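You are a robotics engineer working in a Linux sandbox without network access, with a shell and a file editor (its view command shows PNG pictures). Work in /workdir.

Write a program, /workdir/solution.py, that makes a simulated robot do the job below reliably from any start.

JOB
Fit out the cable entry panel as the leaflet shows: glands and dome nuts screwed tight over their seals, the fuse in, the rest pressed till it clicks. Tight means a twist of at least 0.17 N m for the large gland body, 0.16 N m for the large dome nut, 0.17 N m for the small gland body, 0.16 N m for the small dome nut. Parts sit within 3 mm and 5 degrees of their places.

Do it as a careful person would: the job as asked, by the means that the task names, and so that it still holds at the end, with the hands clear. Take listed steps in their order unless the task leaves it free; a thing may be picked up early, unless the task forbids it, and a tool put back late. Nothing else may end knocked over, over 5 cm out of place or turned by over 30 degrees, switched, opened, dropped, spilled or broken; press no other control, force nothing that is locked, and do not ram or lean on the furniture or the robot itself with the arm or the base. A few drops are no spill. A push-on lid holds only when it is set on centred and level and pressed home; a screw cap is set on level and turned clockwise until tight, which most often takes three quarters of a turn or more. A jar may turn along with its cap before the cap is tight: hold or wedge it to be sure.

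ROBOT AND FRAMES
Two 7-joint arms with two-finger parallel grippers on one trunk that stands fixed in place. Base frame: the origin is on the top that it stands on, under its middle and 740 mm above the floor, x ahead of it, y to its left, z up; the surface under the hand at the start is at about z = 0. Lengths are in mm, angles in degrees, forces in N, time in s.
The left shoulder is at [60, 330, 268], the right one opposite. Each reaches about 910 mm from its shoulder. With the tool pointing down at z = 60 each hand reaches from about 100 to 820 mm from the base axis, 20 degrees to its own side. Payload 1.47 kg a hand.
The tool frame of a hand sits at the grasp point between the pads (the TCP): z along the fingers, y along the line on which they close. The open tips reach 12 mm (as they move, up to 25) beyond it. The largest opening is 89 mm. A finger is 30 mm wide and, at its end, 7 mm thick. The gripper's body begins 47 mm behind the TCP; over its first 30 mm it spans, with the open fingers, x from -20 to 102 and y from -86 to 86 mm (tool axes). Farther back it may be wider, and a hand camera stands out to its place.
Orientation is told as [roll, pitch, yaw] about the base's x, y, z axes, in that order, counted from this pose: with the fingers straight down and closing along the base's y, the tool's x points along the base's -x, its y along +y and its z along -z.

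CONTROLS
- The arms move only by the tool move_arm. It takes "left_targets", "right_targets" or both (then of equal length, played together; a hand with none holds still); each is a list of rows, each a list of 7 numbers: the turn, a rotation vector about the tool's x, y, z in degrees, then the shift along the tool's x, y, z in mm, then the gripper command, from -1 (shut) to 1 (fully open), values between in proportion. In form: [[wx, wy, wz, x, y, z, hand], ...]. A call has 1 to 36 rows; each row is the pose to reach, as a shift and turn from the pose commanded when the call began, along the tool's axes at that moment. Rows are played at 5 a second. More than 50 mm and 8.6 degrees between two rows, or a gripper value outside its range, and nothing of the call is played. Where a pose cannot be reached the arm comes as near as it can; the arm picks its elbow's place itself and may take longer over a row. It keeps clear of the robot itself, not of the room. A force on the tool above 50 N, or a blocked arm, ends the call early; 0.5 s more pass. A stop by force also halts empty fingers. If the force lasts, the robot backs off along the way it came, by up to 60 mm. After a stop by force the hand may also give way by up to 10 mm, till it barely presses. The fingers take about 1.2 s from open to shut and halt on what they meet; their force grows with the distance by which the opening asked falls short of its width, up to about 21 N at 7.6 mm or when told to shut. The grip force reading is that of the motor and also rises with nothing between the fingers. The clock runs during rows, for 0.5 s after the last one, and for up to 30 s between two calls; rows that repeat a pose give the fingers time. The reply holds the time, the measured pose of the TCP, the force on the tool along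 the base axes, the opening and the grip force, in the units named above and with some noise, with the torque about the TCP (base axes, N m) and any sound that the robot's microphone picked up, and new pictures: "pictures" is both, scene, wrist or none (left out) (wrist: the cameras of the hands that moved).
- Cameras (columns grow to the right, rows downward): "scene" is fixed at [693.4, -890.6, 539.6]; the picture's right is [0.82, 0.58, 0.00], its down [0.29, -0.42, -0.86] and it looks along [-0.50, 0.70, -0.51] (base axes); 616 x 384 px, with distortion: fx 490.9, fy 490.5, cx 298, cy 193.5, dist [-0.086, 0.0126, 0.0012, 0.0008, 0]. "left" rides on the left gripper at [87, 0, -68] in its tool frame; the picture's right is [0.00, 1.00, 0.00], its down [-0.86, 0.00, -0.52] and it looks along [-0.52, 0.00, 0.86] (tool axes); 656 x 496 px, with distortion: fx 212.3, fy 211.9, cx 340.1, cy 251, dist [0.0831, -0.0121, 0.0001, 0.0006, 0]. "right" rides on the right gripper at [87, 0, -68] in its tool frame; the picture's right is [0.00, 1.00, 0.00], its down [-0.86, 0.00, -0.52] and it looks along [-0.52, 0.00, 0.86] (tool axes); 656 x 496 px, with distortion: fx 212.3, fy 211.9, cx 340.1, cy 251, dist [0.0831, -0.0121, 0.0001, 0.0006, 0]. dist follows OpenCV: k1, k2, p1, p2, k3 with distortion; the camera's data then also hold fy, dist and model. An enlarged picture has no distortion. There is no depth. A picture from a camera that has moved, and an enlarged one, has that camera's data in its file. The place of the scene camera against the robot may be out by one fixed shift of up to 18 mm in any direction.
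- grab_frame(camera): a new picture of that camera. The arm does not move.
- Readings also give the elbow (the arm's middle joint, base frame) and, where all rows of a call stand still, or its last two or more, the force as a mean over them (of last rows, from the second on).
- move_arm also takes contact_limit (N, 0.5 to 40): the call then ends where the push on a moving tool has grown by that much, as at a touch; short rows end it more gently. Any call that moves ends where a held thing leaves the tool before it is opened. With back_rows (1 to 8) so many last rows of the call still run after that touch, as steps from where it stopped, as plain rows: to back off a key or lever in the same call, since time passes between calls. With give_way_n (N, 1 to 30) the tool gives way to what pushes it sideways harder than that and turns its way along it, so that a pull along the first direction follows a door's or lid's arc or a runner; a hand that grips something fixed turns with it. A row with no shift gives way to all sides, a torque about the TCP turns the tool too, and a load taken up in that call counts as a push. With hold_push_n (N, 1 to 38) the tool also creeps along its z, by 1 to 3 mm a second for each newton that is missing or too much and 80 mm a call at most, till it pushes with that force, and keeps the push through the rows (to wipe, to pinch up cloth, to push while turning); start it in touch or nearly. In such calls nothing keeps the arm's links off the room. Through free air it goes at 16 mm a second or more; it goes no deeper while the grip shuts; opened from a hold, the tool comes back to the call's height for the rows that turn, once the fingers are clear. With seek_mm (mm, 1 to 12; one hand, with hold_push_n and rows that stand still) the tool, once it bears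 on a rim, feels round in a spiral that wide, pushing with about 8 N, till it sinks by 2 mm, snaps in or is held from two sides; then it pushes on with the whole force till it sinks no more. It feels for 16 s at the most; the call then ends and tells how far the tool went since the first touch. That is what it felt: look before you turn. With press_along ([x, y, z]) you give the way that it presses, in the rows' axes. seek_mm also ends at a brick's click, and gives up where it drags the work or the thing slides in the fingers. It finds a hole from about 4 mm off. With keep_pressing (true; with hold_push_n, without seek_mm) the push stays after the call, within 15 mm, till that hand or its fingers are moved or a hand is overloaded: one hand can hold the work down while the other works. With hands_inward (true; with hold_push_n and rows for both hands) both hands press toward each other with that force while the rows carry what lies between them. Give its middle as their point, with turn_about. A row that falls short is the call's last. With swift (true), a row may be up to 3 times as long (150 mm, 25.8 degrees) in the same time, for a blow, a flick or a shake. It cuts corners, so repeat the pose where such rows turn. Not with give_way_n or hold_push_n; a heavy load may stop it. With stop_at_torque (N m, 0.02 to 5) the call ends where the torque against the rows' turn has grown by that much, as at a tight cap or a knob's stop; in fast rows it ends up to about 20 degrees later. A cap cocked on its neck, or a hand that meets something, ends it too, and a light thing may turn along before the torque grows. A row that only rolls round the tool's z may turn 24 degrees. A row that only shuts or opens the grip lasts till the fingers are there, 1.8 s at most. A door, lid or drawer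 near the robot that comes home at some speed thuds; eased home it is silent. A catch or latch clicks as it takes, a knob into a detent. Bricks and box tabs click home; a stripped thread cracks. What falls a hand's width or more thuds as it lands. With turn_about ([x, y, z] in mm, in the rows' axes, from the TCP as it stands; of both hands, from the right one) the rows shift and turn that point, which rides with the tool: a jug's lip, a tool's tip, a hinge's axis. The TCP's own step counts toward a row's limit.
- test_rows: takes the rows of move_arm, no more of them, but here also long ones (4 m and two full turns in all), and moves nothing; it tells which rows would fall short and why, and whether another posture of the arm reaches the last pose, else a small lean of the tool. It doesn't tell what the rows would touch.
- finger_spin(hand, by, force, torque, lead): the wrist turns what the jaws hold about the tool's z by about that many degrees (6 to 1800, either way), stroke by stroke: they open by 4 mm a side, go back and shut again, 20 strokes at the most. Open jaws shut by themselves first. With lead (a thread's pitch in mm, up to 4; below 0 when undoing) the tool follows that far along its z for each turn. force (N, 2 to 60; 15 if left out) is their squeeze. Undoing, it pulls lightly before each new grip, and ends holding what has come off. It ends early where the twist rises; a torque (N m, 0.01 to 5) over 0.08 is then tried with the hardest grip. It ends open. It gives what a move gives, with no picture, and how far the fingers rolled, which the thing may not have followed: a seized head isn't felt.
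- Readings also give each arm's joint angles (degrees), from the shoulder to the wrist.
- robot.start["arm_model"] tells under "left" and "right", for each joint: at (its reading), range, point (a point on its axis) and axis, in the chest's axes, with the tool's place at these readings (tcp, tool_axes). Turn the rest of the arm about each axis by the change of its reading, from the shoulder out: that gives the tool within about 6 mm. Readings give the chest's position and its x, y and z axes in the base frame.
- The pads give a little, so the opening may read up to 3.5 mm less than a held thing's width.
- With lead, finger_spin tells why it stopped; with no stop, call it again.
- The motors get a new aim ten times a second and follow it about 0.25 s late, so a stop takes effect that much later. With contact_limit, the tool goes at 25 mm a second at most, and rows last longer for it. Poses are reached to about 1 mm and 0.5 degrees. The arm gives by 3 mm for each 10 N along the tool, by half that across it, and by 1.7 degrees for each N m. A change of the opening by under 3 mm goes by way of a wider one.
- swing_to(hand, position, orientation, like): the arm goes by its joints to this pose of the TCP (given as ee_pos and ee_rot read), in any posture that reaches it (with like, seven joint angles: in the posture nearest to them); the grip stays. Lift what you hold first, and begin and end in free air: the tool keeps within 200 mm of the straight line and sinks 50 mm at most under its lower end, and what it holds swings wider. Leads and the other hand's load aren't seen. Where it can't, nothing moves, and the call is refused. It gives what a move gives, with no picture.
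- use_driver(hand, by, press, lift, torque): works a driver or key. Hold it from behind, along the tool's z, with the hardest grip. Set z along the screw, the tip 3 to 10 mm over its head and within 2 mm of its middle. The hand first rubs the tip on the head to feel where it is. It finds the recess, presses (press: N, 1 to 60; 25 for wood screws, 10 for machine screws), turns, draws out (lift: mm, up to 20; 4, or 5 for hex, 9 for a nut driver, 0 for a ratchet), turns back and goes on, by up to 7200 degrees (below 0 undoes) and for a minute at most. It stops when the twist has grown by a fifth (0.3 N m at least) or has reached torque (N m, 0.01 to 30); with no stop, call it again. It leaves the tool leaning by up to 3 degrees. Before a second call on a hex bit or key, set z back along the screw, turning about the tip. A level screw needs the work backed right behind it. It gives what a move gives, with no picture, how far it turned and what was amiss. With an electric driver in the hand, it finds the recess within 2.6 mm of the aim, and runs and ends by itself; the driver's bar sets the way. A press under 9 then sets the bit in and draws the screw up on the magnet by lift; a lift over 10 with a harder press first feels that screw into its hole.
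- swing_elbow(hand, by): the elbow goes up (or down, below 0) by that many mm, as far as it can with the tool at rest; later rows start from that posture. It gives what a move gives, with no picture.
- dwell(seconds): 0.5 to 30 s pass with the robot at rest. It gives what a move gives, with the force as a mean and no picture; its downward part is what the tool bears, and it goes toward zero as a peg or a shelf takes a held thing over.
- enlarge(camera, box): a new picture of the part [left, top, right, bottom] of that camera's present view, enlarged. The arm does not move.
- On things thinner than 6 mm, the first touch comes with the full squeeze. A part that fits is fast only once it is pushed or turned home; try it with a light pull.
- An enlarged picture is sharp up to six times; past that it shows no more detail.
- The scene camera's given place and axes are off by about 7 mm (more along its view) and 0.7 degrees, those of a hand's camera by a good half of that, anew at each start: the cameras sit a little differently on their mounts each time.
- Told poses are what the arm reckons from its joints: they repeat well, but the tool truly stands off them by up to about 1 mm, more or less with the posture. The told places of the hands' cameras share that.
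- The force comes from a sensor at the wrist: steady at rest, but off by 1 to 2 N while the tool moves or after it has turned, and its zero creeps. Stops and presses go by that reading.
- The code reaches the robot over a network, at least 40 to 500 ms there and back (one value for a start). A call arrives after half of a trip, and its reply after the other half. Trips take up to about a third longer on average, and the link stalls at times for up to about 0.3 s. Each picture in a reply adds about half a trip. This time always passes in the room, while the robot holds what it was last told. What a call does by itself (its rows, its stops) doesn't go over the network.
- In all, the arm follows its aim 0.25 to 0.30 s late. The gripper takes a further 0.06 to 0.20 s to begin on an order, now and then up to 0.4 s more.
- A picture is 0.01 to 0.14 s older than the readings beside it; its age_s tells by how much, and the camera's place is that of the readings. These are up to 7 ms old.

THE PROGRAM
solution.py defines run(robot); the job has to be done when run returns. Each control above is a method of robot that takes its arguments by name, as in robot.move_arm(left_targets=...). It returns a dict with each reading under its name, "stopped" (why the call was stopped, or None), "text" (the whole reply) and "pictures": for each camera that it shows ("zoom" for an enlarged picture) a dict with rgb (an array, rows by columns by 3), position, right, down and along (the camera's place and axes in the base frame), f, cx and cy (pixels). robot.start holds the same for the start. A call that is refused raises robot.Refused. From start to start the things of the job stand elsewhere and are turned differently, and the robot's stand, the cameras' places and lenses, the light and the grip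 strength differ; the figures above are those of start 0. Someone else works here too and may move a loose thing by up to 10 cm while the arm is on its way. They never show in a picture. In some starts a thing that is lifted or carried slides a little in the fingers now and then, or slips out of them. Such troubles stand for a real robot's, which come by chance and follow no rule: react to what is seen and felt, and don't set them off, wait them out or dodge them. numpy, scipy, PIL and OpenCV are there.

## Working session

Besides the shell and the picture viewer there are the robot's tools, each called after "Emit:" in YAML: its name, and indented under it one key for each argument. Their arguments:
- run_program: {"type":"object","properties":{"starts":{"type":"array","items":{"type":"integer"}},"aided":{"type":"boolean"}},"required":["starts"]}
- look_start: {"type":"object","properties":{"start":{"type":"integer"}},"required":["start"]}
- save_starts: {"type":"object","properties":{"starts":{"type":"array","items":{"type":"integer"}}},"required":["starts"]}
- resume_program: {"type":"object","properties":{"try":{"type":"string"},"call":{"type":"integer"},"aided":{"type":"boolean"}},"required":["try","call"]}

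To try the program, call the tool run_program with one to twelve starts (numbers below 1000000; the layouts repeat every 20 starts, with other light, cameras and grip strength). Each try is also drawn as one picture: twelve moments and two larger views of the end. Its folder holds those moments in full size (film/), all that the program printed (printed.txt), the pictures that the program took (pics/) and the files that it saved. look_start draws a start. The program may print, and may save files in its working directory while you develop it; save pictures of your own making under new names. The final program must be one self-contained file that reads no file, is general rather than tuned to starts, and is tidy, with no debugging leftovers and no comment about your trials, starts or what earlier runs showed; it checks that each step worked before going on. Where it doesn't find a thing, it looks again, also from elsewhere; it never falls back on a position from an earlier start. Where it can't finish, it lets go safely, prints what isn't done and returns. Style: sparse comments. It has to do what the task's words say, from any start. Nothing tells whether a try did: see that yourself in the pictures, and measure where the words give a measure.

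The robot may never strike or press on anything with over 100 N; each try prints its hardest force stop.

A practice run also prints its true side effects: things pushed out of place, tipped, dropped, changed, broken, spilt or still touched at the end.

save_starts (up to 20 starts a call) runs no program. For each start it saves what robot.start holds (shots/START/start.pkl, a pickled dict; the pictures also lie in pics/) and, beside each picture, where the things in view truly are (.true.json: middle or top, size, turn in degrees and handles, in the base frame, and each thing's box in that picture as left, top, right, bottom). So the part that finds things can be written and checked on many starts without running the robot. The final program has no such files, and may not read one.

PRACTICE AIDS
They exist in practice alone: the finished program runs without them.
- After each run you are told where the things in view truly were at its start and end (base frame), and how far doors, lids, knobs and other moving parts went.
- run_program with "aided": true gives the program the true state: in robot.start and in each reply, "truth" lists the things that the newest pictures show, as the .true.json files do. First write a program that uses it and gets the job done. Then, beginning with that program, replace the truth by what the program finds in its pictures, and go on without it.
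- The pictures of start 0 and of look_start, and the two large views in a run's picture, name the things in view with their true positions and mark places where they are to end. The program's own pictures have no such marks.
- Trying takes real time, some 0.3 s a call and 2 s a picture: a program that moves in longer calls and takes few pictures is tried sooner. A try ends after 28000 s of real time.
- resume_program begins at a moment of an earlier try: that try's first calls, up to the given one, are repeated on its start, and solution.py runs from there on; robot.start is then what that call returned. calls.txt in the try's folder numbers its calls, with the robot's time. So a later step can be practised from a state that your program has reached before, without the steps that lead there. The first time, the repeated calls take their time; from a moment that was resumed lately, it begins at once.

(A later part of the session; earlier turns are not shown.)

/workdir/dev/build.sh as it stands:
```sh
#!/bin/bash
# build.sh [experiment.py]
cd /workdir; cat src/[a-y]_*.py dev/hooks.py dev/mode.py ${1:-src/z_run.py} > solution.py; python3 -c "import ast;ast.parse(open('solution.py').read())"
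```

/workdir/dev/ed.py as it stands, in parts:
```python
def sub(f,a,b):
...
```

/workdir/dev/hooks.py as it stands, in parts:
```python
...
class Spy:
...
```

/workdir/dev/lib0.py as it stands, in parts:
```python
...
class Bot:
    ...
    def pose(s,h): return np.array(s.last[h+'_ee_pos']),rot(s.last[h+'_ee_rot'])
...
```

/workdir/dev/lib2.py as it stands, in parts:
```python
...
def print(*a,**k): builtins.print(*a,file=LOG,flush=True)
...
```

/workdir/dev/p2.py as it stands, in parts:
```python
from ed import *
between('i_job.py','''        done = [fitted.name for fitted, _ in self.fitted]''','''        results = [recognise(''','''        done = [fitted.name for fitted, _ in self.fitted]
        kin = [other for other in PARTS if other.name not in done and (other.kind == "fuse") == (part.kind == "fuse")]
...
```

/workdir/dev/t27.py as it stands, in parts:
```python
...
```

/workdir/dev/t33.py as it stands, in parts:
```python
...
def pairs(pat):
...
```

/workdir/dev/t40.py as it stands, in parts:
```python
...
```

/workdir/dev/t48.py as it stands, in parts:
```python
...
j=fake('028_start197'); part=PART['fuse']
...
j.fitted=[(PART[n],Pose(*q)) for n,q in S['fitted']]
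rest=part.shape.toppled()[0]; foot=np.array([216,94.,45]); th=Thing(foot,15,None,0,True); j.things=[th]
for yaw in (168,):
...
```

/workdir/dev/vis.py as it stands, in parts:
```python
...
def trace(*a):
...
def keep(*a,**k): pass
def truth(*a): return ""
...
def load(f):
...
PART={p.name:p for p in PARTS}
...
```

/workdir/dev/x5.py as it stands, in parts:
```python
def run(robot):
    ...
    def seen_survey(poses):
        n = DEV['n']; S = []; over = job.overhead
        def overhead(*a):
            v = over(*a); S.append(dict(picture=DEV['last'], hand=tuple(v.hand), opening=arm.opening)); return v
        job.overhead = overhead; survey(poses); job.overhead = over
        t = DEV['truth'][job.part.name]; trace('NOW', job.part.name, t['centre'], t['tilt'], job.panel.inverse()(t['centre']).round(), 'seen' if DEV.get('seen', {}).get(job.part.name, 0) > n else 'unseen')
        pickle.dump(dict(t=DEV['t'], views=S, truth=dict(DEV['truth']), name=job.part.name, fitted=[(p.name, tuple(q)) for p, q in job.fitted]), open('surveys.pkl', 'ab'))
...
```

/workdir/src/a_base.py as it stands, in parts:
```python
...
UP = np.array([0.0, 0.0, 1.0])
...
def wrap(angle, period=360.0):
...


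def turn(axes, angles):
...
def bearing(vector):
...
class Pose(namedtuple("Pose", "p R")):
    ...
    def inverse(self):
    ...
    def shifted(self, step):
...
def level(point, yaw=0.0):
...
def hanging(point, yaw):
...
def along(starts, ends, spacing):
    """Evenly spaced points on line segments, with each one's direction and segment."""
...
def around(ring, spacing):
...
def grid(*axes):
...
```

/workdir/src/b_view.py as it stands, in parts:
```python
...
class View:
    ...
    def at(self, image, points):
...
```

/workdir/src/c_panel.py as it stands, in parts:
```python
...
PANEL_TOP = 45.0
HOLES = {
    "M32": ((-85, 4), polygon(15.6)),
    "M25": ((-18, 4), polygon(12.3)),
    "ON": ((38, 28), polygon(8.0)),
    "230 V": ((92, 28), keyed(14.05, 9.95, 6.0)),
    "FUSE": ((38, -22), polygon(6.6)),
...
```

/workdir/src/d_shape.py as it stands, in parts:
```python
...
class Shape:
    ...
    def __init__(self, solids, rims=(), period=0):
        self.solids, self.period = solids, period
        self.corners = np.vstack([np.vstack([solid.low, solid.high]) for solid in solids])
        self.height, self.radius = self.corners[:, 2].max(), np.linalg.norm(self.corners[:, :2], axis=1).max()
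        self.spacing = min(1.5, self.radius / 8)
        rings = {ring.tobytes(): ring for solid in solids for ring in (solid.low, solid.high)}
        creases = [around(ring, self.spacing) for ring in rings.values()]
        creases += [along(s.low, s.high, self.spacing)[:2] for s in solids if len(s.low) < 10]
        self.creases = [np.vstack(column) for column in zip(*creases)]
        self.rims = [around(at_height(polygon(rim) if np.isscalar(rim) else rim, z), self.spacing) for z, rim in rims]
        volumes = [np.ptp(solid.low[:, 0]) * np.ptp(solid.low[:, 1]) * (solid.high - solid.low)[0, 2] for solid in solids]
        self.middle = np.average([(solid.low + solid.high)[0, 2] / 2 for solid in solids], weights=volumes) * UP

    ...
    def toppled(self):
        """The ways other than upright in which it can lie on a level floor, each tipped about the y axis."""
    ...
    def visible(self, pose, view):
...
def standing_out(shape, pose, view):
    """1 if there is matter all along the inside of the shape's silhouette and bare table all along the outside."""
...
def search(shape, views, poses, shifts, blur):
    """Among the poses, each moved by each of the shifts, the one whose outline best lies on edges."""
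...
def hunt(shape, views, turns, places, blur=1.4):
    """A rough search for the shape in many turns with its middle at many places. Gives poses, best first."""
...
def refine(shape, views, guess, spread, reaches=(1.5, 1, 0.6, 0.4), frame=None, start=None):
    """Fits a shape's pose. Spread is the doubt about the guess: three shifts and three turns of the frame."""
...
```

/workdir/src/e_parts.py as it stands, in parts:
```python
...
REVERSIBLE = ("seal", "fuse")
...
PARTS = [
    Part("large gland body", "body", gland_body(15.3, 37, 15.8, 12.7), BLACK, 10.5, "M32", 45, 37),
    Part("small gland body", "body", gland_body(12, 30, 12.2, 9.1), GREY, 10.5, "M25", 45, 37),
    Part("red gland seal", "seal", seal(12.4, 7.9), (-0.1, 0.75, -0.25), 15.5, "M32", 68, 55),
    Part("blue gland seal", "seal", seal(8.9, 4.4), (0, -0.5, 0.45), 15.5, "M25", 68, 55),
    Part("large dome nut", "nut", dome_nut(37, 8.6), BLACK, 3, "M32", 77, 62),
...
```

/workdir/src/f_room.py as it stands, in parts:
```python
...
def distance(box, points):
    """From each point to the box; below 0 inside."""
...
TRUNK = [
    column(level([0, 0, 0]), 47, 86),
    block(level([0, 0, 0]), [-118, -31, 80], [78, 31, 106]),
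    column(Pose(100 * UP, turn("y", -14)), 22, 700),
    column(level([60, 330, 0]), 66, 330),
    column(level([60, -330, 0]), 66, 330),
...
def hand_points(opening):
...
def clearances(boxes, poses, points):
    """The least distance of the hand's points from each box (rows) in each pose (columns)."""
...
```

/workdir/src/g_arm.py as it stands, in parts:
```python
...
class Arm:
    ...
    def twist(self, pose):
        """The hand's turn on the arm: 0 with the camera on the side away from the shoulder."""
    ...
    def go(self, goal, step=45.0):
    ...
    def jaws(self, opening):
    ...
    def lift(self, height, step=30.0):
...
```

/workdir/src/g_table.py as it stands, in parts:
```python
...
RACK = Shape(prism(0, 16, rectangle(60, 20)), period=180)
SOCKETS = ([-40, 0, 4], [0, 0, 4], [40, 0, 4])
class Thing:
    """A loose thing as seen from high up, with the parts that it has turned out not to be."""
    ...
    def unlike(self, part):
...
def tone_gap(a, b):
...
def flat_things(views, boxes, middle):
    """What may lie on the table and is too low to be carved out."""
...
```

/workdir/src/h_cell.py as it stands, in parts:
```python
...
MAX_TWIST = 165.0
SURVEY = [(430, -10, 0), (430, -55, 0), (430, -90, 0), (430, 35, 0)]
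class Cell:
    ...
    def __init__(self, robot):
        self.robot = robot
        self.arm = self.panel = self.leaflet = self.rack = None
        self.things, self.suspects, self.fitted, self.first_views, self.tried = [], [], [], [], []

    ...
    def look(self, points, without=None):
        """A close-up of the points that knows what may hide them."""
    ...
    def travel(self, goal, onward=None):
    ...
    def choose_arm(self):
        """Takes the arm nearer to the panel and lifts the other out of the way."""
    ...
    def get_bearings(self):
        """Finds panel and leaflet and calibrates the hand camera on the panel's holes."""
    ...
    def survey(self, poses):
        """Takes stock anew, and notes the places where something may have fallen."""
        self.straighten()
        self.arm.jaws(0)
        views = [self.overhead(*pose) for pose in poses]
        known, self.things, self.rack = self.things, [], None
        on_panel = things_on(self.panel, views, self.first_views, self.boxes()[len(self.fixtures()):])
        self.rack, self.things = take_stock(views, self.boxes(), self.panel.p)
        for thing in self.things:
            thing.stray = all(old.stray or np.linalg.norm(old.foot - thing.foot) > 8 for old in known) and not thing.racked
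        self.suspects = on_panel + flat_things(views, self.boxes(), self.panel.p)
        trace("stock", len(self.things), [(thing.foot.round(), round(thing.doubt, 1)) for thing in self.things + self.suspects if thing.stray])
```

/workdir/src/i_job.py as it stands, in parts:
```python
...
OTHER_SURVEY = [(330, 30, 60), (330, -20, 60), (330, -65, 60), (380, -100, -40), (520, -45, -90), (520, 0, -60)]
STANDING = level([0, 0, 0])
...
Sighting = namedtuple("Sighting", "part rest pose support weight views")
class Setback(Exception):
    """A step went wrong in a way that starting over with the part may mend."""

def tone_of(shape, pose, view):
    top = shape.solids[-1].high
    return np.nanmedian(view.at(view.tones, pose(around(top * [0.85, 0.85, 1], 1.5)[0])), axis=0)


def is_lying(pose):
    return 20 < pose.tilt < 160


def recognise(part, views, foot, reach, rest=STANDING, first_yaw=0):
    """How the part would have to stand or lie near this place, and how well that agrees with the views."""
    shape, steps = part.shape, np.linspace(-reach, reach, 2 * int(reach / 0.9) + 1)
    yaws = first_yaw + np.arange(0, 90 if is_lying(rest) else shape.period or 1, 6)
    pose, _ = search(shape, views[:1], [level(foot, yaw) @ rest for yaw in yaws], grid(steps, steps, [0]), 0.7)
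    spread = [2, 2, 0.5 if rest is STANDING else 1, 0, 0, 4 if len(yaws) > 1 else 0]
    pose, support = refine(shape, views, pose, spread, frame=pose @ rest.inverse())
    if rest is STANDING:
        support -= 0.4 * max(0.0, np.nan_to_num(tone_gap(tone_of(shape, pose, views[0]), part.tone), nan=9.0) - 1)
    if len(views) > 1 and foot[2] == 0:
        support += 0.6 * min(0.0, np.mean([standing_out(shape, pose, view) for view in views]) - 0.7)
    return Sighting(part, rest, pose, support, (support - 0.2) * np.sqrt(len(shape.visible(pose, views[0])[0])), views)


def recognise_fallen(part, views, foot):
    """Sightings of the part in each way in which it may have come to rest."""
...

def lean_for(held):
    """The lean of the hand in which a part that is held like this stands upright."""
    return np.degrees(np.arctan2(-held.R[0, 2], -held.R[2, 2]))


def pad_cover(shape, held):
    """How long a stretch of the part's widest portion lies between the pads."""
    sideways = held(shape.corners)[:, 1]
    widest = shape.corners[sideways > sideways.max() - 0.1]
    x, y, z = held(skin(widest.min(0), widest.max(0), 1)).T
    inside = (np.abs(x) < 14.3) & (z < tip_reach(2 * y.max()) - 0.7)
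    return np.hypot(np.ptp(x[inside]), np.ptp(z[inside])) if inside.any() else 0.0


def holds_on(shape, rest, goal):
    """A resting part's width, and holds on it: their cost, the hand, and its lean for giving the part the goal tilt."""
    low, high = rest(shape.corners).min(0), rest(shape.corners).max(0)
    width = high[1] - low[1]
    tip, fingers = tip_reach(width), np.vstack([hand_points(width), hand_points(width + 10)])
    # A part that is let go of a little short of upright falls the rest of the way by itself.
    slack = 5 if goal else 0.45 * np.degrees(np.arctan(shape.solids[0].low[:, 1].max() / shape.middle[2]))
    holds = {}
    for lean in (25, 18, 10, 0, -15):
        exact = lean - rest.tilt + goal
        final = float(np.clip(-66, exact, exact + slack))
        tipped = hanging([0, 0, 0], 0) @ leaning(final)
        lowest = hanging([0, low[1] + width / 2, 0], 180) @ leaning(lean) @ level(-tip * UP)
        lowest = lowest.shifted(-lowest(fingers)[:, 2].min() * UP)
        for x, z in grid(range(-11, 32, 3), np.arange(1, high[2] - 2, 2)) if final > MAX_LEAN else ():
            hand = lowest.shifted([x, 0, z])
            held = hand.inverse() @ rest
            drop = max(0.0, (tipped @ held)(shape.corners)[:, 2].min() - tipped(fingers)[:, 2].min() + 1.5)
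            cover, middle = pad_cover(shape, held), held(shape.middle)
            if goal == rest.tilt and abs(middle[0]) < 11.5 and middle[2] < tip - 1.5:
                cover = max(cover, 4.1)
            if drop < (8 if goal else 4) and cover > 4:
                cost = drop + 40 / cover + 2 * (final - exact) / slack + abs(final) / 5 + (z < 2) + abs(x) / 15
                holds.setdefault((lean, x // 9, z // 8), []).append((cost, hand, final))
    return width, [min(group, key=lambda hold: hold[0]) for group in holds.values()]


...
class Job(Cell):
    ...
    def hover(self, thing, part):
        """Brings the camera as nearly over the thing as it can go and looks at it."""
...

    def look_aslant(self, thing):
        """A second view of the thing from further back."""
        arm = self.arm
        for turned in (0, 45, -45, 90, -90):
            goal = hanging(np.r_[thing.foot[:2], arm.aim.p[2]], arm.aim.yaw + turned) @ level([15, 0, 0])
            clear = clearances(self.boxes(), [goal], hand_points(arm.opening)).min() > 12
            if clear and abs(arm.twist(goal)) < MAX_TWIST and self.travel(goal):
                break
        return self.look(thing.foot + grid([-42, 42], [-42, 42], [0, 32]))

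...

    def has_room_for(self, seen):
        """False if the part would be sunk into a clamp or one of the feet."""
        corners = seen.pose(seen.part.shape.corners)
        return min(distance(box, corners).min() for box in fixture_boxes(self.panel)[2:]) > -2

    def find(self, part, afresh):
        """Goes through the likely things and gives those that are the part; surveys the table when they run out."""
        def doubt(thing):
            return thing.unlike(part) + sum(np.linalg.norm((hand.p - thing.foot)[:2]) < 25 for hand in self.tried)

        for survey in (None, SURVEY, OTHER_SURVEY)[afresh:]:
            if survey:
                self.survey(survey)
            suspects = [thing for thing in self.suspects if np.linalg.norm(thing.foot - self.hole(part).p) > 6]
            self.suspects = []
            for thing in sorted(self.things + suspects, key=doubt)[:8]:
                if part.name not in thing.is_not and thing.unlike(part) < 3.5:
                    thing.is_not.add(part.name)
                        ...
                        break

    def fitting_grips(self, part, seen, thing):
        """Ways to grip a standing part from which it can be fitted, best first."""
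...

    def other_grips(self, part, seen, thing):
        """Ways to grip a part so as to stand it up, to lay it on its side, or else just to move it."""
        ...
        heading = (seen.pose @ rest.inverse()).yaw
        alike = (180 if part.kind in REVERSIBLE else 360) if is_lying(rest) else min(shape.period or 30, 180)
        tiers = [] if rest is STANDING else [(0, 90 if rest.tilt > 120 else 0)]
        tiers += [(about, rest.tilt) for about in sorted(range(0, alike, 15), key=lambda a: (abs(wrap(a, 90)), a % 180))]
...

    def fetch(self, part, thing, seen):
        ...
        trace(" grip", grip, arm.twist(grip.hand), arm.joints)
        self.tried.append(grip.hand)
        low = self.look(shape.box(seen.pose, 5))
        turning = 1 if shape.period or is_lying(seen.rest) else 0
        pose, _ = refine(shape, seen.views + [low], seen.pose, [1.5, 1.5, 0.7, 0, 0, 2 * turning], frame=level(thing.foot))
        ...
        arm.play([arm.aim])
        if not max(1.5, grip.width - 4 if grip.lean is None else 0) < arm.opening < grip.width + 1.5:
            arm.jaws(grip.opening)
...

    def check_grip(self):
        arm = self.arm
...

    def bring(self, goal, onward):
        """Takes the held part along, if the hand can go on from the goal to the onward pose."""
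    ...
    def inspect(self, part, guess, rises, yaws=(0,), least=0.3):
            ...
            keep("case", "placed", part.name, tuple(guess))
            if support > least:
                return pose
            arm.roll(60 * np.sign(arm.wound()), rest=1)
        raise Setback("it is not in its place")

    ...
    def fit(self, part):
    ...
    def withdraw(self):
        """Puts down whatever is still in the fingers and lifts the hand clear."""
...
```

```bash
cd /workdir/dev; sed -i 's/rest=part.shape.toppled()\[0\]/rest=[r for r in part.shape.toppled() if is_lying(r)][0]/' t48.py; cat >> t48.py <<'E'
width,holds=holds_on(part.shape,rest,rest.tilt); print(len(holds),rest.tilt)
boxes=j.boxes(th); heading=j.panel.yaw+47
for cost,h,lean in holds:
  for yaw in (0,180):
    H=level(foot,heading+yaw)@h; c=clearances(boxes,[H],hand_points(width+6))[:,0]
    if lean==0 or lean==25: print(lean,yaw,h.p.round(0),round(cost),c.argmin()-len(TRUNK),c.min().round(1),end=' | ')
E
python3 t48.py
```

```text
[[120.18733401  12.17918834   3.1       ]
 [141.67028235  35.21682994   3.1       ]]
[  0.67442607 -18.98802648  25.95366123] -267.96579544731253 6.2 16.2 0.0 -29.533956918560932
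[  0.44796846 -12.61225998  28.98567151] -267.96579544731253 6.2 16.2 -15.0 -30.14738740467891
[-3.41575981 -0.12132264 30.970517  ] -177.9657954473126 31.5 41.5 18.0 59.16320796802228
[-6.73509582 -0.23922045 29.76811004] -177.9657954473126 31.5 41.5 10.0 59.747953356601215
[-3.64727806 -0.12954582 30.58238333] 2.0342045526874415 31.5 41.5 -15.0 -120.79623546280672
15 89.99999999999999
0.0 0 [-11.   0.  26.] 4 16 -3.7 | 0.0 180 [-11.   0.  26.] 4 5 -1.1 | 0.0 0 [-2.  0. 26.] 3 16 -2.7 | 0.0 180 [-2.  0. 26.] 3 5 -1.1 | 0.0 0 [ 1.  0. 26.] 3 16 -1.5 | 0.0 180 [ 1.  0. 26.] 3 16 -2.4 | 0.0 0 [10.  0. 26.] 4 5 -1.1 | 0.0 180 [10.  0. 26.] 4 16 -3.7 | 0.0 0 [19.  0. 26.] 6 0 1.1 | 0.0 180 [19.  0. 26.] 6 16 -3.8 | 
```

```bash
cd /workdir/dev; cat > t49.py <<'E'
from t33 import *
h=open('/workdir/runs/028_start197/surveys.pkl','rb'); S=[pickle.load(h) for _ in range(4)][-1]
for a,b,j,views in pairs('028_start197'):
    if a['name']=='fuse' and 795<a['t']<806:
        j.fitted=[(PART[n],Pose(*q)) for n,q in S['fitted']]; part=PART['fuse']
        s=max(recognise_fallen(part,views,np.array(a['extra'])),key=lambda s:s.weight)
        foot=np.r_[s.pose(part.shape.middle)[:2],45]; th=Thing(foot,15,None,0,True); j.things=[th]
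        print(j.panel.inverse()(s.pose([[0,0,0],[0,0,31.5]])),s.rest.tilt,s.weight)
        for g in list(j.other_grips(part,s,th))[:3]: print(g.hand.p-foot,g.hand.yaw,g.width,g.opening,g.lean,j.arm.twist(g.hand))
E
python3 t49.py; grep -n "^79[2-9] \|^80[0-4] " ../runs/028_start197/log.txt | grep -v "   move" | cut -c1-170
```

```text
[[117.34777499  15.20604221   3.81335567]
 [143.81168896  32.29145288   3.81335567]] 89.99999999999999 7.2448807851382595
587:792 rack <[217.76,-38.62,0.0] y63.0 t0.0> 0.82
588:792 stock 4 [[[215.0,89.0,45.0],0.6],[[309.0,170.0,45.0],0.9],[[268.0,176.0,45.0],0.9],[[348.0,213.0,45.0],1.0],[[159.0,145.0,45.0],1.0],[[401.0,311.0,45.0],1.1]]
589:792 NOW fuse [216.0,95.0,48.0] 89 [130.0,23.0,3.0] seen
590:792   way to [195.28,73.95,129.0] 0.0 at 339.93
592:798  examine [235.92,-2.98,4.0] fuse 0 0.08 -0.77 TRUTH e[23.64,-96.94,-27.99] foot44.0 yaw168.0 eyaw0.0 tilt89
593:798   way to [171.2,7.98,129.0] 0.0 at 129.07
595:800  examine [199.6,-74.26,4.0] fuse 0 0.21 0.07 TRUTH e[-13.57,-165.96,-28.0] foot44.0 yaw168.0 eyaw0.0 tilt89
596:800   way to [168.18,161.75,170.0] 0.0 at 170.0
598:802   way to [223.34,75.95,170.02] -0.02 at 170.02
600:804  examine [215.23,88.57,45.0] fuse 90 0.73 7.33 TRUTH e[0.24,-1.04,0.85] foot44.0 yaw168.0 eyaw0.0 tilt89
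601:804   way to [269.91,31.02,129.0] -71.9 at 170.06
```

```bash
cd /workdir/dev; python3 - <<'E'
from ed import *
sub('d_shape.py','''        self.rims = [around(''','''        self.surface = np.vstack([self.creases[0]] + [along(solid.low, solid.high, 1.5)[0] for solid in solids])
        self.rims = [around(''')
between('i_job.py','def recognise(part','def lean_for','''def sighting(part, rest, pose, support, views):
    edges = np.mean([len(part.shape.visible(pose, view)[0]) for view in views])
    return Sighting(part, rest, pose, support, (support - 0.2) * np.sqrt(edges), views)


def recognise(part, views, foot, reach, rest=STANDING, first_yaw=0):
    """How the part would have to stand or lie near this place, and how well that agrees with the views."""
    shape, steps = part.shape, np.linspace(-reach, reach, 2 * int(reach / 0.9) + 1)
    yaws = first_yaw + np.arange(0, 90 if is_lying(rest) else shape.period or 1, 6)
    pose, _ = search(shape, views[:1], [level(foot, yaw) @ rest for yaw in yaws], grid(steps, steps, [0]), 0.7)
    spread = [2, 2, 0.5 if rest is STANDING else 1, 0, 0, 4 if len(yaws) > 1 else 0]
    pose, support = refine(shape, views, pose, spread, frame=pose @ rest.inverse())
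    if rest is STANDING:
        support -= 0.4 * max(0.0, off_colour(part, pose, views[0]) - 1)
    if len(views) > 1 and foot[2] == 0:
        support += 0.6 * min(0.0, np.mean([standing_out(shape, pose, view) for view in views]) - 0.7)
    return sighting(part, rest, pose, support, views)


def recognise_fallen(part, views, foot):
    """Sightings of the part in each way in which it can come to rest on a level floor."""
    rests = [STANDING] + [rest for rest in part.shape.toppled() if is_lying(rest) or part.kind not in REVERSIBLE]
    return [recognise(part, views, foot, 14, rest, yaw) for rest in rests for yaw in range(0, 360 if is_lying(rest) else 1, 90)]


def recognise_propped(part, views, foot):
    """Sightings of the part at any tilt and height, as when it has come to rest on or against something."""
    shape, steps = part.shape, np.arange(-24, 25, 3)
    turns = [turn("zyz", [roll - heading, tilt, heading]) for tilt in range(0, 91 if part.kind in REVERSIBLE else 181, 15)
             for heading in np.linspace(0, 360, 1 + int(22 * np.sin(np.radians(tilt))), endpoint=False)
             for roll in range(0, shape.period or 1, 20)]
    sightings = []
    for guess in hunt(shape, views, turns, foot + grid(steps, steps, np.arange(3, 34, 3)))[:40]:
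        pose, support = refine(shape, views, guess, [3, 3, 3, 10, 10, 10 if shape.period else 0], (2.5, 1.5, 1, 0.6, 0.4),
                               Pose(guess(shape.middle), guess.R))
        tipped = Pose(np.zeros(3), turn("z", -bearing(pose.R[:, 2])) @ pose.R)
        rest = tipped.shifted(-tipped(shape.middle) * [1, 1, 0] - tipped(shape.corners)[:, 2].min() * UP)
        sightings.append(sighting(part, rest, pose, support, views))
    return sightings


''')
between('i_job.py','def tone_of(','def is_lying','''def off_colour(part, pose, view):
    """How far the colour of what is seen at the top of a standing part is from the part's own."""
    ring = around(part.shape.solids[-1].high * [0.85, 0.85, 1], 1.5)[0]
    return np.nan_to_num(tone_gap(np.nanmedian(view.at(view.tones, pose(ring)), axis=0), part.tone), nan=9.0)


''')
between('i_job.py','def pad_cover(','def holds_on','''def pad_cover(shape, held, tip):
    """How long a stretch of the part the pads would bear on."""
    x, y, z = held(shape.surface).T
    between = (np.abs(x) < 15) & (z < tip)
    touched = (y > y.max(where=between, initial=0) - 0.12) & (np.abs(x) < 14.3) & (z < tip - 0.7)
    return np.hypot(np.ptp(x[touched]), np.ptp(z[touched])) if touched.any() else 0.0


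''')
sub('i_job.py','pad_cover(shape, held), held(shape.middle)','pad_cover(shape, held, tip), held(shape.middle)')
sub('i_job.py','if goal == rest.tilt and abs(middle[0])','if abs(goal - rest.tilt) < 1 and abs(middle[0])')
sub('i_job.py','(lean, x // 9, z // 8)','(lean, x // 6, z // 8)')
between('i_job.py','    def look_aslant(self','    def has_room_for','''    def look_aslant(self, thing, yaw):
        """A view of the thing from further back, with the hand as near to this yaw as it can go."""
        arm = self.arm
        for turned in (0, 30, -30, 60, -60):
            goal = hanging(np.r_[thing.foot[:2], arm.aim.p[2]], yaw + turned) @ level([15, 0, 0])
            clear = clearances(self.boxes(), [goal], hand_points(arm.opening)).min() > 12
            if clear and abs(arm.twist(goal)) < MAX_TWIST and self.travel(goal):
                break
        view = self.look(thing.foot + grid([-44, 44], [-44, 44], [0, 36]))
        keep("case", "aslant", self.part.name, thing.foot)
        return view

    def make_out(self, thing, part, standing):
        """A sighting from several sides of a thing that is either the one seen standing or the part, fallen."""
        def best_of(sightings):
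            return max(filter(self.has_room_for, sightings), key=lambda seen: seen.weight, default=None)

        arm = self.arm
        views = standing.views + [self.look_aslant(thing, arm.aim.yaw)]
        best = best_of([recognise(standing.part, views, thing.foot, 14)] + recognise_fallen(part, views, thing.foot))
        trace(" level", best and (best.part.name, round(best.rest.tilt), best.support, best.weight, truth(best.part, best.pose)))
        props = self.boxes(thing)[len(TRUNK):]
        if (best and best.support > 0.6) or min(distance(box, thing.foot + 10 * UP) for box in props) > 25:
            return best if best and best.support > 0.36 and best.weight > 2 else None
        yaws = [arm.aim.yaw - arm.twist(arm.aim) + twist for twist in np.sort(wrap(arm.twist(arm.aim) + np.array([90, 180, 270])))]
        views = views[1:] + [self.look_aslant(thing, yaw) for yaw in yaws]
        level_ones = [recognise(best.part, views, best.pose(best.part.shape.middle) * [1, 1, 0] + thing.foot * UP, 3, best.rest, (best.pose @ best.rest.inverse()).yaw - 45 * is_lying(best.rest))] if best else []
        trace(" level4", level_ones and (level_ones[0].support, level_ones[0].weight))
        best = best_of([seen._replace(weight=1.15 * seen.weight) for seen in level_ones] + recognise_propped(part, views, thing.foot))
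        trace(" propped", best and (best.part.name, round(best.rest.tilt), best.support, best.weight, truth(best.part, best.pose)))
        return best if best and best.support > 0.45 and best.weight > 3.5 else None

    def examine(self, thing, part, view):
        """A sighting of what the thing is, if it is any part that is standing, or this one in any position."""
        reach, least = 14.0 if thing.stray else 9.0, 0.36
        if thing.racked and thing.radius < 4:
            steps = np.arange(-6, 6.1)
            rack, _ = search(RACK, [view], [self.rack @ level([0, 0, 0], yaw) for yaw in range(-4, 5)],
                             grid(steps, steps, [0]), 1.0)
            thing.foot, reach, least = rack(SOCKETS[1]), 2.0, 0.45
        done = [fitted.name for fitted, _ in self.fitted]
        kin = [other for other in PARTS if other.name not in done and (other.kind == "fuse") == (part.kind == "fuse")]
        best = max((recognise(other, [view], thing.foot, reach) for other in kin), key=lambda seen: seen.support)
        keep("case", "high", part.name, thing.foot)
        trace(" examine", thing.foot, best.part.name, best.support, truth(best.part, best.pose))
        if not thing.racked and (thing.stray or best.support < 0.45):
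            best = self.make_out(thing, part, best)
        if best is None or best.support < least:
            return None
        corners, middle = best.pose(best.part.shape.corners), best.pose(best.part.shape.middle)
        floor = corners[:, 2].min()
        thing.foot = np.r_[middle[:2], floor if abs(floor - thing.foot[2]) > 2.2 else thing.foot[2]]
        thing.radius = np.linalg.norm((corners - middle)[:, :2], axis=1).max() - 2
        thing.is_not, thing.doubt = {other.name for other in PARTS if other is not best.part}, -5.0
        self.things = [thing] + [other for other in self.things
                                 if np.linalg.norm(other.foot - thing.foot) > max(10, thing.radius + 2)]
        return best

''')
between('i_job.py','    def find(self','    def fitting_grips','''    def perches(self, part):
        """Its own place and the fitted parts, on which a part that has fallen does not show from high up."""
        tops = {part.hole: 0} | {other.hole: other.seat + other.shape.height for other, _ in self.fitted}
        return [Thing(np.r_[self.panel([*HOLES[hole][0], 0])[:2], max(PANEL_TOP, top - 22)], 16, part.tone, 2.5, True)
                for hole, top in tops.items()]

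    def find(self, part, afresh):
        """Goes through the likely things and gives those that are the part; surveys the table when they run out."""
        def doubt(thing):
            misses = sum(np.linalg.norm((hand.p - thing.foot)[:2]) < 25 for hand in self.tried)
            return thing.unlike(part) + misses / 2 + 2 * (afresh and not thing.stray)

        for survey in (None, SURVEY, OTHER_SURVEY)[afresh:]:
            suspects = (self.survey(survey) if survey else []) + (self.perches(part) if survey is SURVEY else [])
            for thing in sorted(self.things + suspects, key=doubt):
                if part.name not in thing.is_not and thing.unlike(part) < 3.5:
                    thing.is_not.add(part.name)
                    view = self.hover(thing, part)
                    seen = view and self.examine(thing, part, view)
                    if seen and seen.part is part:
                        centred = np.linalg.norm((seen.pose.p - self.hole(part).p)[:2]) < 2.5
                        if centred and seen.pose.tilt < 5 and seen.pose.p[2] < part.entry - 2:
                            self.things.remove(thing)
                            return
                        yield thing, seen
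                    elif not (seen or survey or thing.stray):
                        break

''')
sub('i_job.py','''        alike = (180 if part.kind in REVERSIBLE else 360) if is_lying(rest) else min(shape.period or 30, 180)
''','''        alike = 180 if part.kind in REVERSIBLE and abs(rest.tilt - 90) < 3 else 360
        alike = min(shape.period or 30, 180) if abs(wrap(rest.tilt, 180)) < 3 else alike
''')
sub('i_job.py','''        tiers = [] if rest is STANDING else [(0, 90''','''        tiers = [] if rest.tilt < 3 else [(0, 90''')
between('i_job.py','''        self.tried.append(grip.hand)''','''        low = self.look''','''        self.tried.append(grip.hand)
        thing.stray = not thing.racked
''')
between('i_job.py','''        if not max(1.5, grip.width - 4 if grip.lean''','''    def check_grip''','''        if not max(1.5, grip.width - 4 if grip.lean is None else 0) < arm.opening < grip.opening - 3:
            arm.jaws(grip.opening)
            arm.lift(rise)
            raise Setback("the fingers did not close on it")
        if arm.opening > grip.width + 1.5:
            # It has not turned square between the pads, so it is moved to where it can be gripped better.
            grip = grip._replace(square=arm.pose.yaw, width=arm.opening, lean=grip.lean or 0.0)
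        held = arm.pose.inverse() @ Pose(pose.p, turn("z", arm.pose.yaw - grip.square) @ seen.pose.R)
        sideways = held(shape.corners)[:, 1]
        self.held = held.shifted([0, -(sideways.min() + sideways.max()) / 2, 0])
        self.width, self.lean = grip.width, grip.lean
        self.things.remove(thing)
        self.draw_out(shape)
        return True

    def draw_out(self, shape):
        """Draws a held part that reaches under the panel clear of its edge."""
        x, y, z = (self.panel.inverse() @ self.arm.pose @ self.held)(shape.corners).T
        depth = 62 - np.abs(y).min(where=(np.abs(x) < 137) & (z < -25), initial=62)
        if depth > 0:
            self.arm.go(self.arm.aim.shifted((depth + 5) * np.sign(y.mean()) * self.panel.R[:, 1] + 2 * UP), 8)

''')
sub('i_job.py','''            if support > least:
                return pose
''','''            if support > least and off_colour(part, pose, view) < 2.4:
                return pose
''')
sub('h_cell.py','''self.things, self.suspects, self.fitted, self.first_views, self.tried = [], [], [], [], []''','''self.things, self.fitted, self.first_views, self.tried = [], [], [], []''')
sub('h_cell.py','''"""Takes stock anew, and notes the places where something may have fallen."""''','''"""Takes stock anew. Returns further places where something may have fallen."""''')
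between('h_cell.py','        self.suspects = on_panel',None,'''        suspects = on_panel + flat_things(views, self.boxes(), self.panel.p)
        trace("stock", len(self.things), [(thing.foot.round(), round(thing.doubt, 1)) for thing in self.things + suspects if thing.stray])
        return suspects
''')
E
python3 t49.py; python3 t40.py; cat > x6.py <<'E'

def run(robot):
    """Drops parts near fitted ones; threads are only started."""
    robot = Spy(robot); job = Job(robot); job.choose_arm(); job.get_bearings(); keep('setup', job); arm = job.arm
    rng = np.random.default_rng(int(abs(arm.mount[0]) * 1e5))
    todo = {PARTS[k].name for k in rng.permutation(12)[:5]}
    carry, survey, make_out = job.carry, job.survey, job.make_out
    def quick_screw(part, pose):
        arm.lift(3); return level(pose.p, arm.pose.yaw)
    job.screw = quick_screw
    def bad_carry(part, poses):
        if part.name not in todo: return carry(part, poses)
        todo.discard(part.name)
        spots = [q.p for p, q in job.fitted] + [job.hole(part).p, job.panel([int(rng.choice([-128, 128])), 0, 0])]
        spot = spots[rng.integers(len(spots))] + level([0, 0, 0], rng.uniform(0, 360))([rng.uniform(6, 24), 0, 0])
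        top = max([50] + [q.p[2] + p.shape.height for p, q in job.fitted if np.linalg.norm((q.p - spot)[:2]) < 70])
        for pose in poses:
            hand = Pose(np.r_[spot[:2], top + rng.uniform(6, 25)], pose.R) @ job.held.inverse()
            if job.bring(hand, hand): break
        arm.jaws(job.width + 30); arm.lift(50); arm.jaws(0); trace('FORCED', part.name); job.check_grip()
    def seen_survey(poses):
        n = DEV['n']; out = survey(poses)
        t = DEV['truth'][job.part.name]; trace('NOW', job.part.name, t['centre'], t['tilt'], job.panel.inverse()(t['centre']).round(), 'seen' if DEV.get('seen', {}).get(job.part.name, 0) > n else 'unseen')
        return out
    def seen_make_out(thing, part, standing):
        pickle.dump(dict(t=DEV['t'], fitted=[(p.name, tuple(q)) for p, q in job.fitted], rack=job.rack and tuple(job.rack), things=[(o.foot, o.radius) for o in job.things if o is not thing]), open('states.pkl', 'ab'))
        return make_out(thing, part, standing)
    job.carry, job.survey, job.make_out = bad_carry, seen_survey, seen_make_out
    failed = set()
    for part in PARTS:
        if part.hole in failed or len(failed) > 1 or not todo: continue
        t0 = DEV['t']; forced = part.name in todo
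        try: job.fit(part); trace('RESULT ok', part.name, forced, round(DEV['t'] - t0))
        except (Trouble, Setback, robot.Refused) as e:
            trace('RESULT FAIL', part.name, forced, e); failed.add(part.hole); print('FAIL', part.name, e)
            if job.held is not None: arm.jaws(60); job.held = None
            arm.lift(60)
    job.withdraw(); print(job.doubts)
E
cd ..; sed -i 's/job.overhead = overhead; survey(poses); job.overhead = over/job.overhead = overhead; out = survey(poses); job.overhead = over/; s/^\(        pickle.dump(dict(t=DEV.*surveys.pkl.*\)$/\1\n        return out/' dev/x5.py; dev/build.sh dev/x6.py
```

```text
[[117.34777499  15.20604221   3.81335567]
 [143.81168896  32.29145288   3.81335567]] 89.99999999999999 7.465587479289162
[ -5.24858621 -24.44283827  25.95366123] 77.88096181059109 6.2 16.2 0.0 -42.24917871713288
[ -3.90919174 -18.20523425  28.98567151] 77.88096181059109 6.2 16.2 -15.0 -43.078967782031526
[ -5.24858621 -24.44283827  25.95366123] 77.88096181059109 6.2 12.2 0.0 -42.24917871713288
fuse | (71, 71) | 0:w32+10 l0 0s | 30:w30+10 l0 0s | 60:w6+10 l0 0s | 90:w6+10 l0 0s | 120:w6+10 l0 0s | 150:w30+10 l0 0s
fuse | (71, 65) | 0:w32+10 l0 0s | 30:- | 60:w6+10 l0 0s | 90:w6+10 l0 0s | 120:w6+10 l0 0s | 150:-
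green indicator | (102, 74) | 0:w37+10 l0 0s | 60:w22+10 l-63 0s | 120:w22+10 l-63 0s | 180:w37+10 l0 0s | 240:w22+10 l0 0s | 300:w22+10 l0 0s
fuse cap | (102, 69) | 0:w16+10 l0 0s
large dome nut | (102, 75) | 0:w37+10 l10 1s | 20:w37+10 l0 1s | 40:w37+10 l0 1s
```

Emit:
run_program:
  starts: [220,221,222,223,224,225,226,227,229,230,233,236]
  aided: true

```text
start 220: the program ran to its end; ended at 1297 s after 844 calls; force stops 0; side effects: none; picture: runs/029_start220/film.png
truly, at the start (base frame, mm): red gland seal middle [167.0, -44.0, 11.0], turned -24.0 degrees; blue gland seal middle [214.0, 52.0, 11.0], turned -67.0 degrees; fuse middle [586.0, -307.0, 20.0], turned -41.0 degrees; large gland body middle [21.0, -151.0, 16.0], turned -25.0 degrees; large dome nut middle [297.0, -62.0, 11.0], turned -34.0 degrees; small gland body middle [89.0, -64.0, 16.0], turned -59.0 degrees; small dome nut middle [55.0, 68.0, 11.0], turned -55.0 degrees; mains inlet middle [483.0, -241.0, 14.0], turned -34.0 degrees; green indicator middle [616.0, -333.0, 22.0], turned -41.0 degrees; white grommet middle [386.0, -410.0, 9.0], turned -35.0 degrees; fuse holder middle [555.0, -281.0, 20.0], turned -41.0 degrees; fuse cap middle [499.0, -386.0, 7.0], turned -79.0 degrees; leaflet middle [488.0, 20.0, 133.0], turned -42.0 degrees; parts block middle [586.0, -307.0, 8.0], turned -41.0 degrees
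truly, at the end (base frame, mm): red gland seal middle [295.0, -214.0, 57.0], turned 15.0 degrees; blue gland seal middle [282.0, -190.0, 78.0], turned -163.0 degrees; fuse middle [586.0, -307.0, 20.0], turned -41.0 degrees; large gland body middle [234.0, -141.0, 57.0], turned -133.0 degrees; large dome nut middle [297.0, -62.0, 11.0], turned -34.0 degrees; small gland body middle [281.0, -188.0, 57.0], turned 168.0 degrees; small dome nut middle [55.0, 68.0, 11.0], turned -55.0 degrees; mains inlet middle [483.0, -241.0, 14.0], turned -34.0 degrees; green indicator middle [616.0, -333.0, 22.0], turned -41.0 degrees; white grommet middle [386.0, -410.0, 9.0], turned -35.0 degrees; fuse holder middle [555.0, -281.0, 20.0], turned -41.0 degrees; fuse cap middle [499.0, -386.0, 7.0], turned -79.0 degrees; leaflet middle [488.0, 20.0, 133.0], turned -42.0 degrees; parts block middle [586.0, -307.0, 8.0], turned -41.0 degrees
small gland body: it is no longer where it was seen; trying again
small gland body: the fingers could not get down beside it; trying again
red gland seal: it slipped out of the fingers; trying again
FAIL red gland seal the red gland seal was not found within reach
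blue gland seal: it does not go into its place; trying again
blue gland seal: it does not go into its place; trying again
blue gland seal: it does not go into its place; trying again
blue gland seal: it does not go into its place; trying again
blue gland seal: it does not go into its place; trying again
blue gland seal: it does not go into its place; trying again
blue gland seal: it does not go into its place; trying again
blue gland seal: it does not go into its place; trying again
blue gland seal: it does not go into its place; trying again
blue gland seal: it does not go into its place; trying again
blue gland seal: it does not go into its place; trying again
blue gland seal: it does not go into its place; trying again
blue gland seal: it does not go into its place; trying again
blue gland seal: it does not go into its place; trying again
FAIL blue gland seal the blue gland seal could not be fitted
[]

start 221: the program ran to its end; ended at 1189 s after 736 calls; force stops 0; side effects: none; picture: runs/029_start221/film.png
truly, at the start (base frame, mm): red gland seal middle [474.0, 366.0, 11.0], turned -161.0 degrees; blue gland seal middle [515.0, 409.0, 11.0], turned -131.0 degrees; large gland body middle [389.0, 447.0, 16.0], turned -116.0 degrees; large dome nut middle [440.0, 196.0, 11.0], turned -76.0 degrees; small gland body middle [433.0, 508.0, 16.0], turned -105.0 degrees; small dome nut middle [447.0, 304.0, 11.0], turned -108.0 degrees; mains inlet middle [51.0, 79.0, 14.0], turned -128.0 degrees; green indicator middle [216.0, -81.0, 22.0], turned -126.0 degrees; white grommet middle [118.0, -87.0, 9.0], turned -117.0 degrees; fuse holder middle [263.0, -16.0, 20.0], turned -126.0 degrees; fuse cap middle [136.0, -17.0, 7.0],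 turned -109.0 degrees; leaflet middle [553.0, -17.0, 133.0], turned -130.0 degrees; parts block middle [239.0, -48.0, 8.0], turned -126.0 degrees
truly, at the end (base frame, mm): red gland seal middle [357.0, 261.0, 79.0], turned -154.0 degrees; blue gland seal middle [306.0, 214.0, 71.0], turned 71.0 degrees; fuse middle [239.0, -48.0, 20.0], turned -126.0 degrees; large gland body middle [354.0, 261.0, 57.0], turned 137.0 degrees; large dome nut middle [440.0, 196.0, 11.0], turned -76.0 degrees; small gland body middle [307.0, 214.0, 57.0], turned 160.0 degrees; small dome nut middle [447.0, 304.0, 11.0], turned -108.0 degrees; mains inlet middle [51.0, 79.0, 14.0], turned -128.0 degrees; green indicator middle [216.0, -81.0, 22.0], turned -126.0 degrees; white grommet middle [118.0, -87.0, 9.0], turned -117.0 degrees; fuse holder middle [263.0, -16.0, 20.0], turned -126.0 degrees; fuse cap middle [136.0, -17.0, 7.0], turned -109.0 degrees; parts block middle [239.0, -48.0, 8.0], turned -126.0 degrees; leaflet middle [553.0, -17.0, 133.0], turned -130.0 degrees
red gland seal: it slipped out of the fingers; trying again
FAIL red gland seal the red gland seal was not found within reach
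blue gland seal: it slipped out of the fingers; trying again
blue gland seal: it does not go into its place; trying again
blue gland seal: it does not go into its place; trying again
blue gland seal: it does not go into its place; trying again
blue gland seal: it does not go into its place; trying again
blue gland seal: it does not go into its place; trying again
blue gland seal: it does not go into its place; trying again
blue gland seal: it does not go into its place; trying again
blue gland seal: it does not go into its place; trying again
blue gland seal: it does not go into its place; trying again
blue gland seal: it does not go into its place; trying again
blue gland seal: it does not go into its place; trying again
blue gland seal: it does not go into its place; trying again
FAIL blue gland seal the blue gland seal could not be fitted
[]

start 222: the program ran to its end; ended at 1873 s after 1054 calls; force stops 0; side effects: none; picture: runs/029_start222/film.png
truly, at the start (base frame, mm): red gland seal middle [156.0, 31.0, 11.0], turned -75.0 degrees; blue gland seal middle [112.0, 103.0, 11.0], turned -58.0 degrees; fuse middle [507.0, -163.0, 20.0], turned -62.0 degrees; large gland body middle [140.0, -93.0, 16.0], turned -73.0 degrees; large dome nut middle [320.0, 87.0, 11.0], turned 7.0 degrees; small gland body middle [79.0, -54.0, 16.0], turned -43.0 degrees; small dome nut middle [84.0, 47.0, 11.0], turned -1.0 degrees; mains inlet middle [477.0, -320.0, 14.0], turned -10.0 degrees; green indicator middle [526.0, -198.0, 22.0], turned -62.0 degrees; white grommet middle [404.0, -364.0, 9.0], turned -63.0 degrees; fuse holder middle [488.0, -127.0, 20.0], turned -62.0 degrees; fuse cap middle [468.0, -402.0, 7.0], turned -80.0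 degrees; leaflet middle [521.0, 99.0, 133.0], turned -47.0 degrees; parts block middle [507.0, -163.0, 8.0], turned -62.0 degrees
truly, at the end (base frame, mm): red gland seal middle [270.0, -107.0, 78.0], turned -4.0 degrees; blue gland seal middle [317.0, -152.0, 71.0], turned 10.0 degrees; fuse middle [507.0, -163.0, 20.0], turned -62.0 degrees; large gland body middle [269.0, -105.0, 57.0], turned 107.0 degrees; large dome nut middle [320.0, 87.0, 11.0], turned 7.0 degrees; small gland body middle [317.0, -153.0, 57.0], turned -51.0 degrees; small dome nut middle [84.0, 47.0, 11.0], turned -1.0 degrees; mains inlet middle [477.0, -320.0, 14.0], turned -10.0 degrees; green indicator middle [526.0, -198.0, 22.0], turned -62.0 degrees; white grommet middle [404.0, -364.0, 9.0], turned -63.0 degrees; fuse holder middle [488.0, -127.0, 20.0], turned -62.0 degrees; fuse cap middle [468.0, -402.0, 7.0], turned -80.0 degrees; parts block middle [507.0, -163.0, 8.0], turned -62.0 degrees; leaflet middle [521.0, 99.0, 133.0], turned -47.0 degrees
small gland body: the fingers could not get down beside it; trying again
red gland seal: it slipped out of the fingers; trying again
red gland seal: it does not go into its place; trying again
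red gland seal: it does not go into its place; trying again
red gland seal: it does not go into its place; trying again
red gland seal: it does not go into its place; trying again
red gland seal: it does not go into its place; trying again
red gland seal: it does not go into its place; trying again
red gland seal: it does not go into its place; trying again
red gland seal: it does not go into its place; trying again
red gland seal: it does not go into its place; trying again
red gland seal: it does not go into its place; trying again
red gland seal: it does not go into its place; trying again
red gland seal: it does not go into its place; trying again
FAIL red gland seal the red gland seal could not be fitted
blue gland seal: it slipped out of the fingers; trying again
blue gland seal: it does not go into its place; trying again
blue gland seal: it does not go into its place; trying again
blue gland seal: it does not go into its place; trying again
blue gland seal: it does not go into its place; trying again
blue gland seal: it does not go into its place; trying again
blue gland seal: it does not go into its place; trying again
blue gland seal: it does not sit in the fingers as it should; trying again
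blue gland seal: it does not go into its place; trying again
blue gland seal: it does not go into its place; trying again
blue gland seal: it does not go into its place; trying again
blue gland seal: it does not go into its place; trying again
blue gland seal: it does not go into its place; trying again
FAIL blue gland seal the blue gland seal could not be fitted
[]

start 223: the program ran to its end; ended at 1790 s after 977 calls; force stops 0; side effects: none; picture: runs/029_start223/film.png
truly, at the start (base frame, mm): red gland seal middle [159.0, 1.0, 11.0], turned -26.0 degrees; blue gland seal middle [184.0, 57.0, 11.0], turned -58.0 degrees; fuse middle [579.0, -336.0, 20.0], turned -33.0 degrees; large gland body middle [95.0, -70.0, 16.0], turned -24.0 degrees; large dome nut middle [231.0, -9.0, 11.0], turned -48.0 degrees; small gland body middle [30.0, -124.0, 16.0], turned -14.0 degrees; small dome nut middle [274.0, 93.0, 11.0], turned 12.0 degrees; mains inlet middle [340.0, -431.0, 14.0], turned -44.0 degrees; green indicator middle [613.0, -358.0, 22.0], turned -33.0 degrees; white grommet middle [530.0, -380.0, 9.0], turned -60.0 degrees; fuse holder middle [546.0, -314.0, 20.0], turned -33.0 degrees; fuse cap middle [435.0, -356.0, 7.0], turned -23.0 degrees; leaflet middle [505.0, -44.0, 133.0], turned -42.0 degrees; parts block middle [579.0, -336.0, 8.0], turned -33.0 degrees
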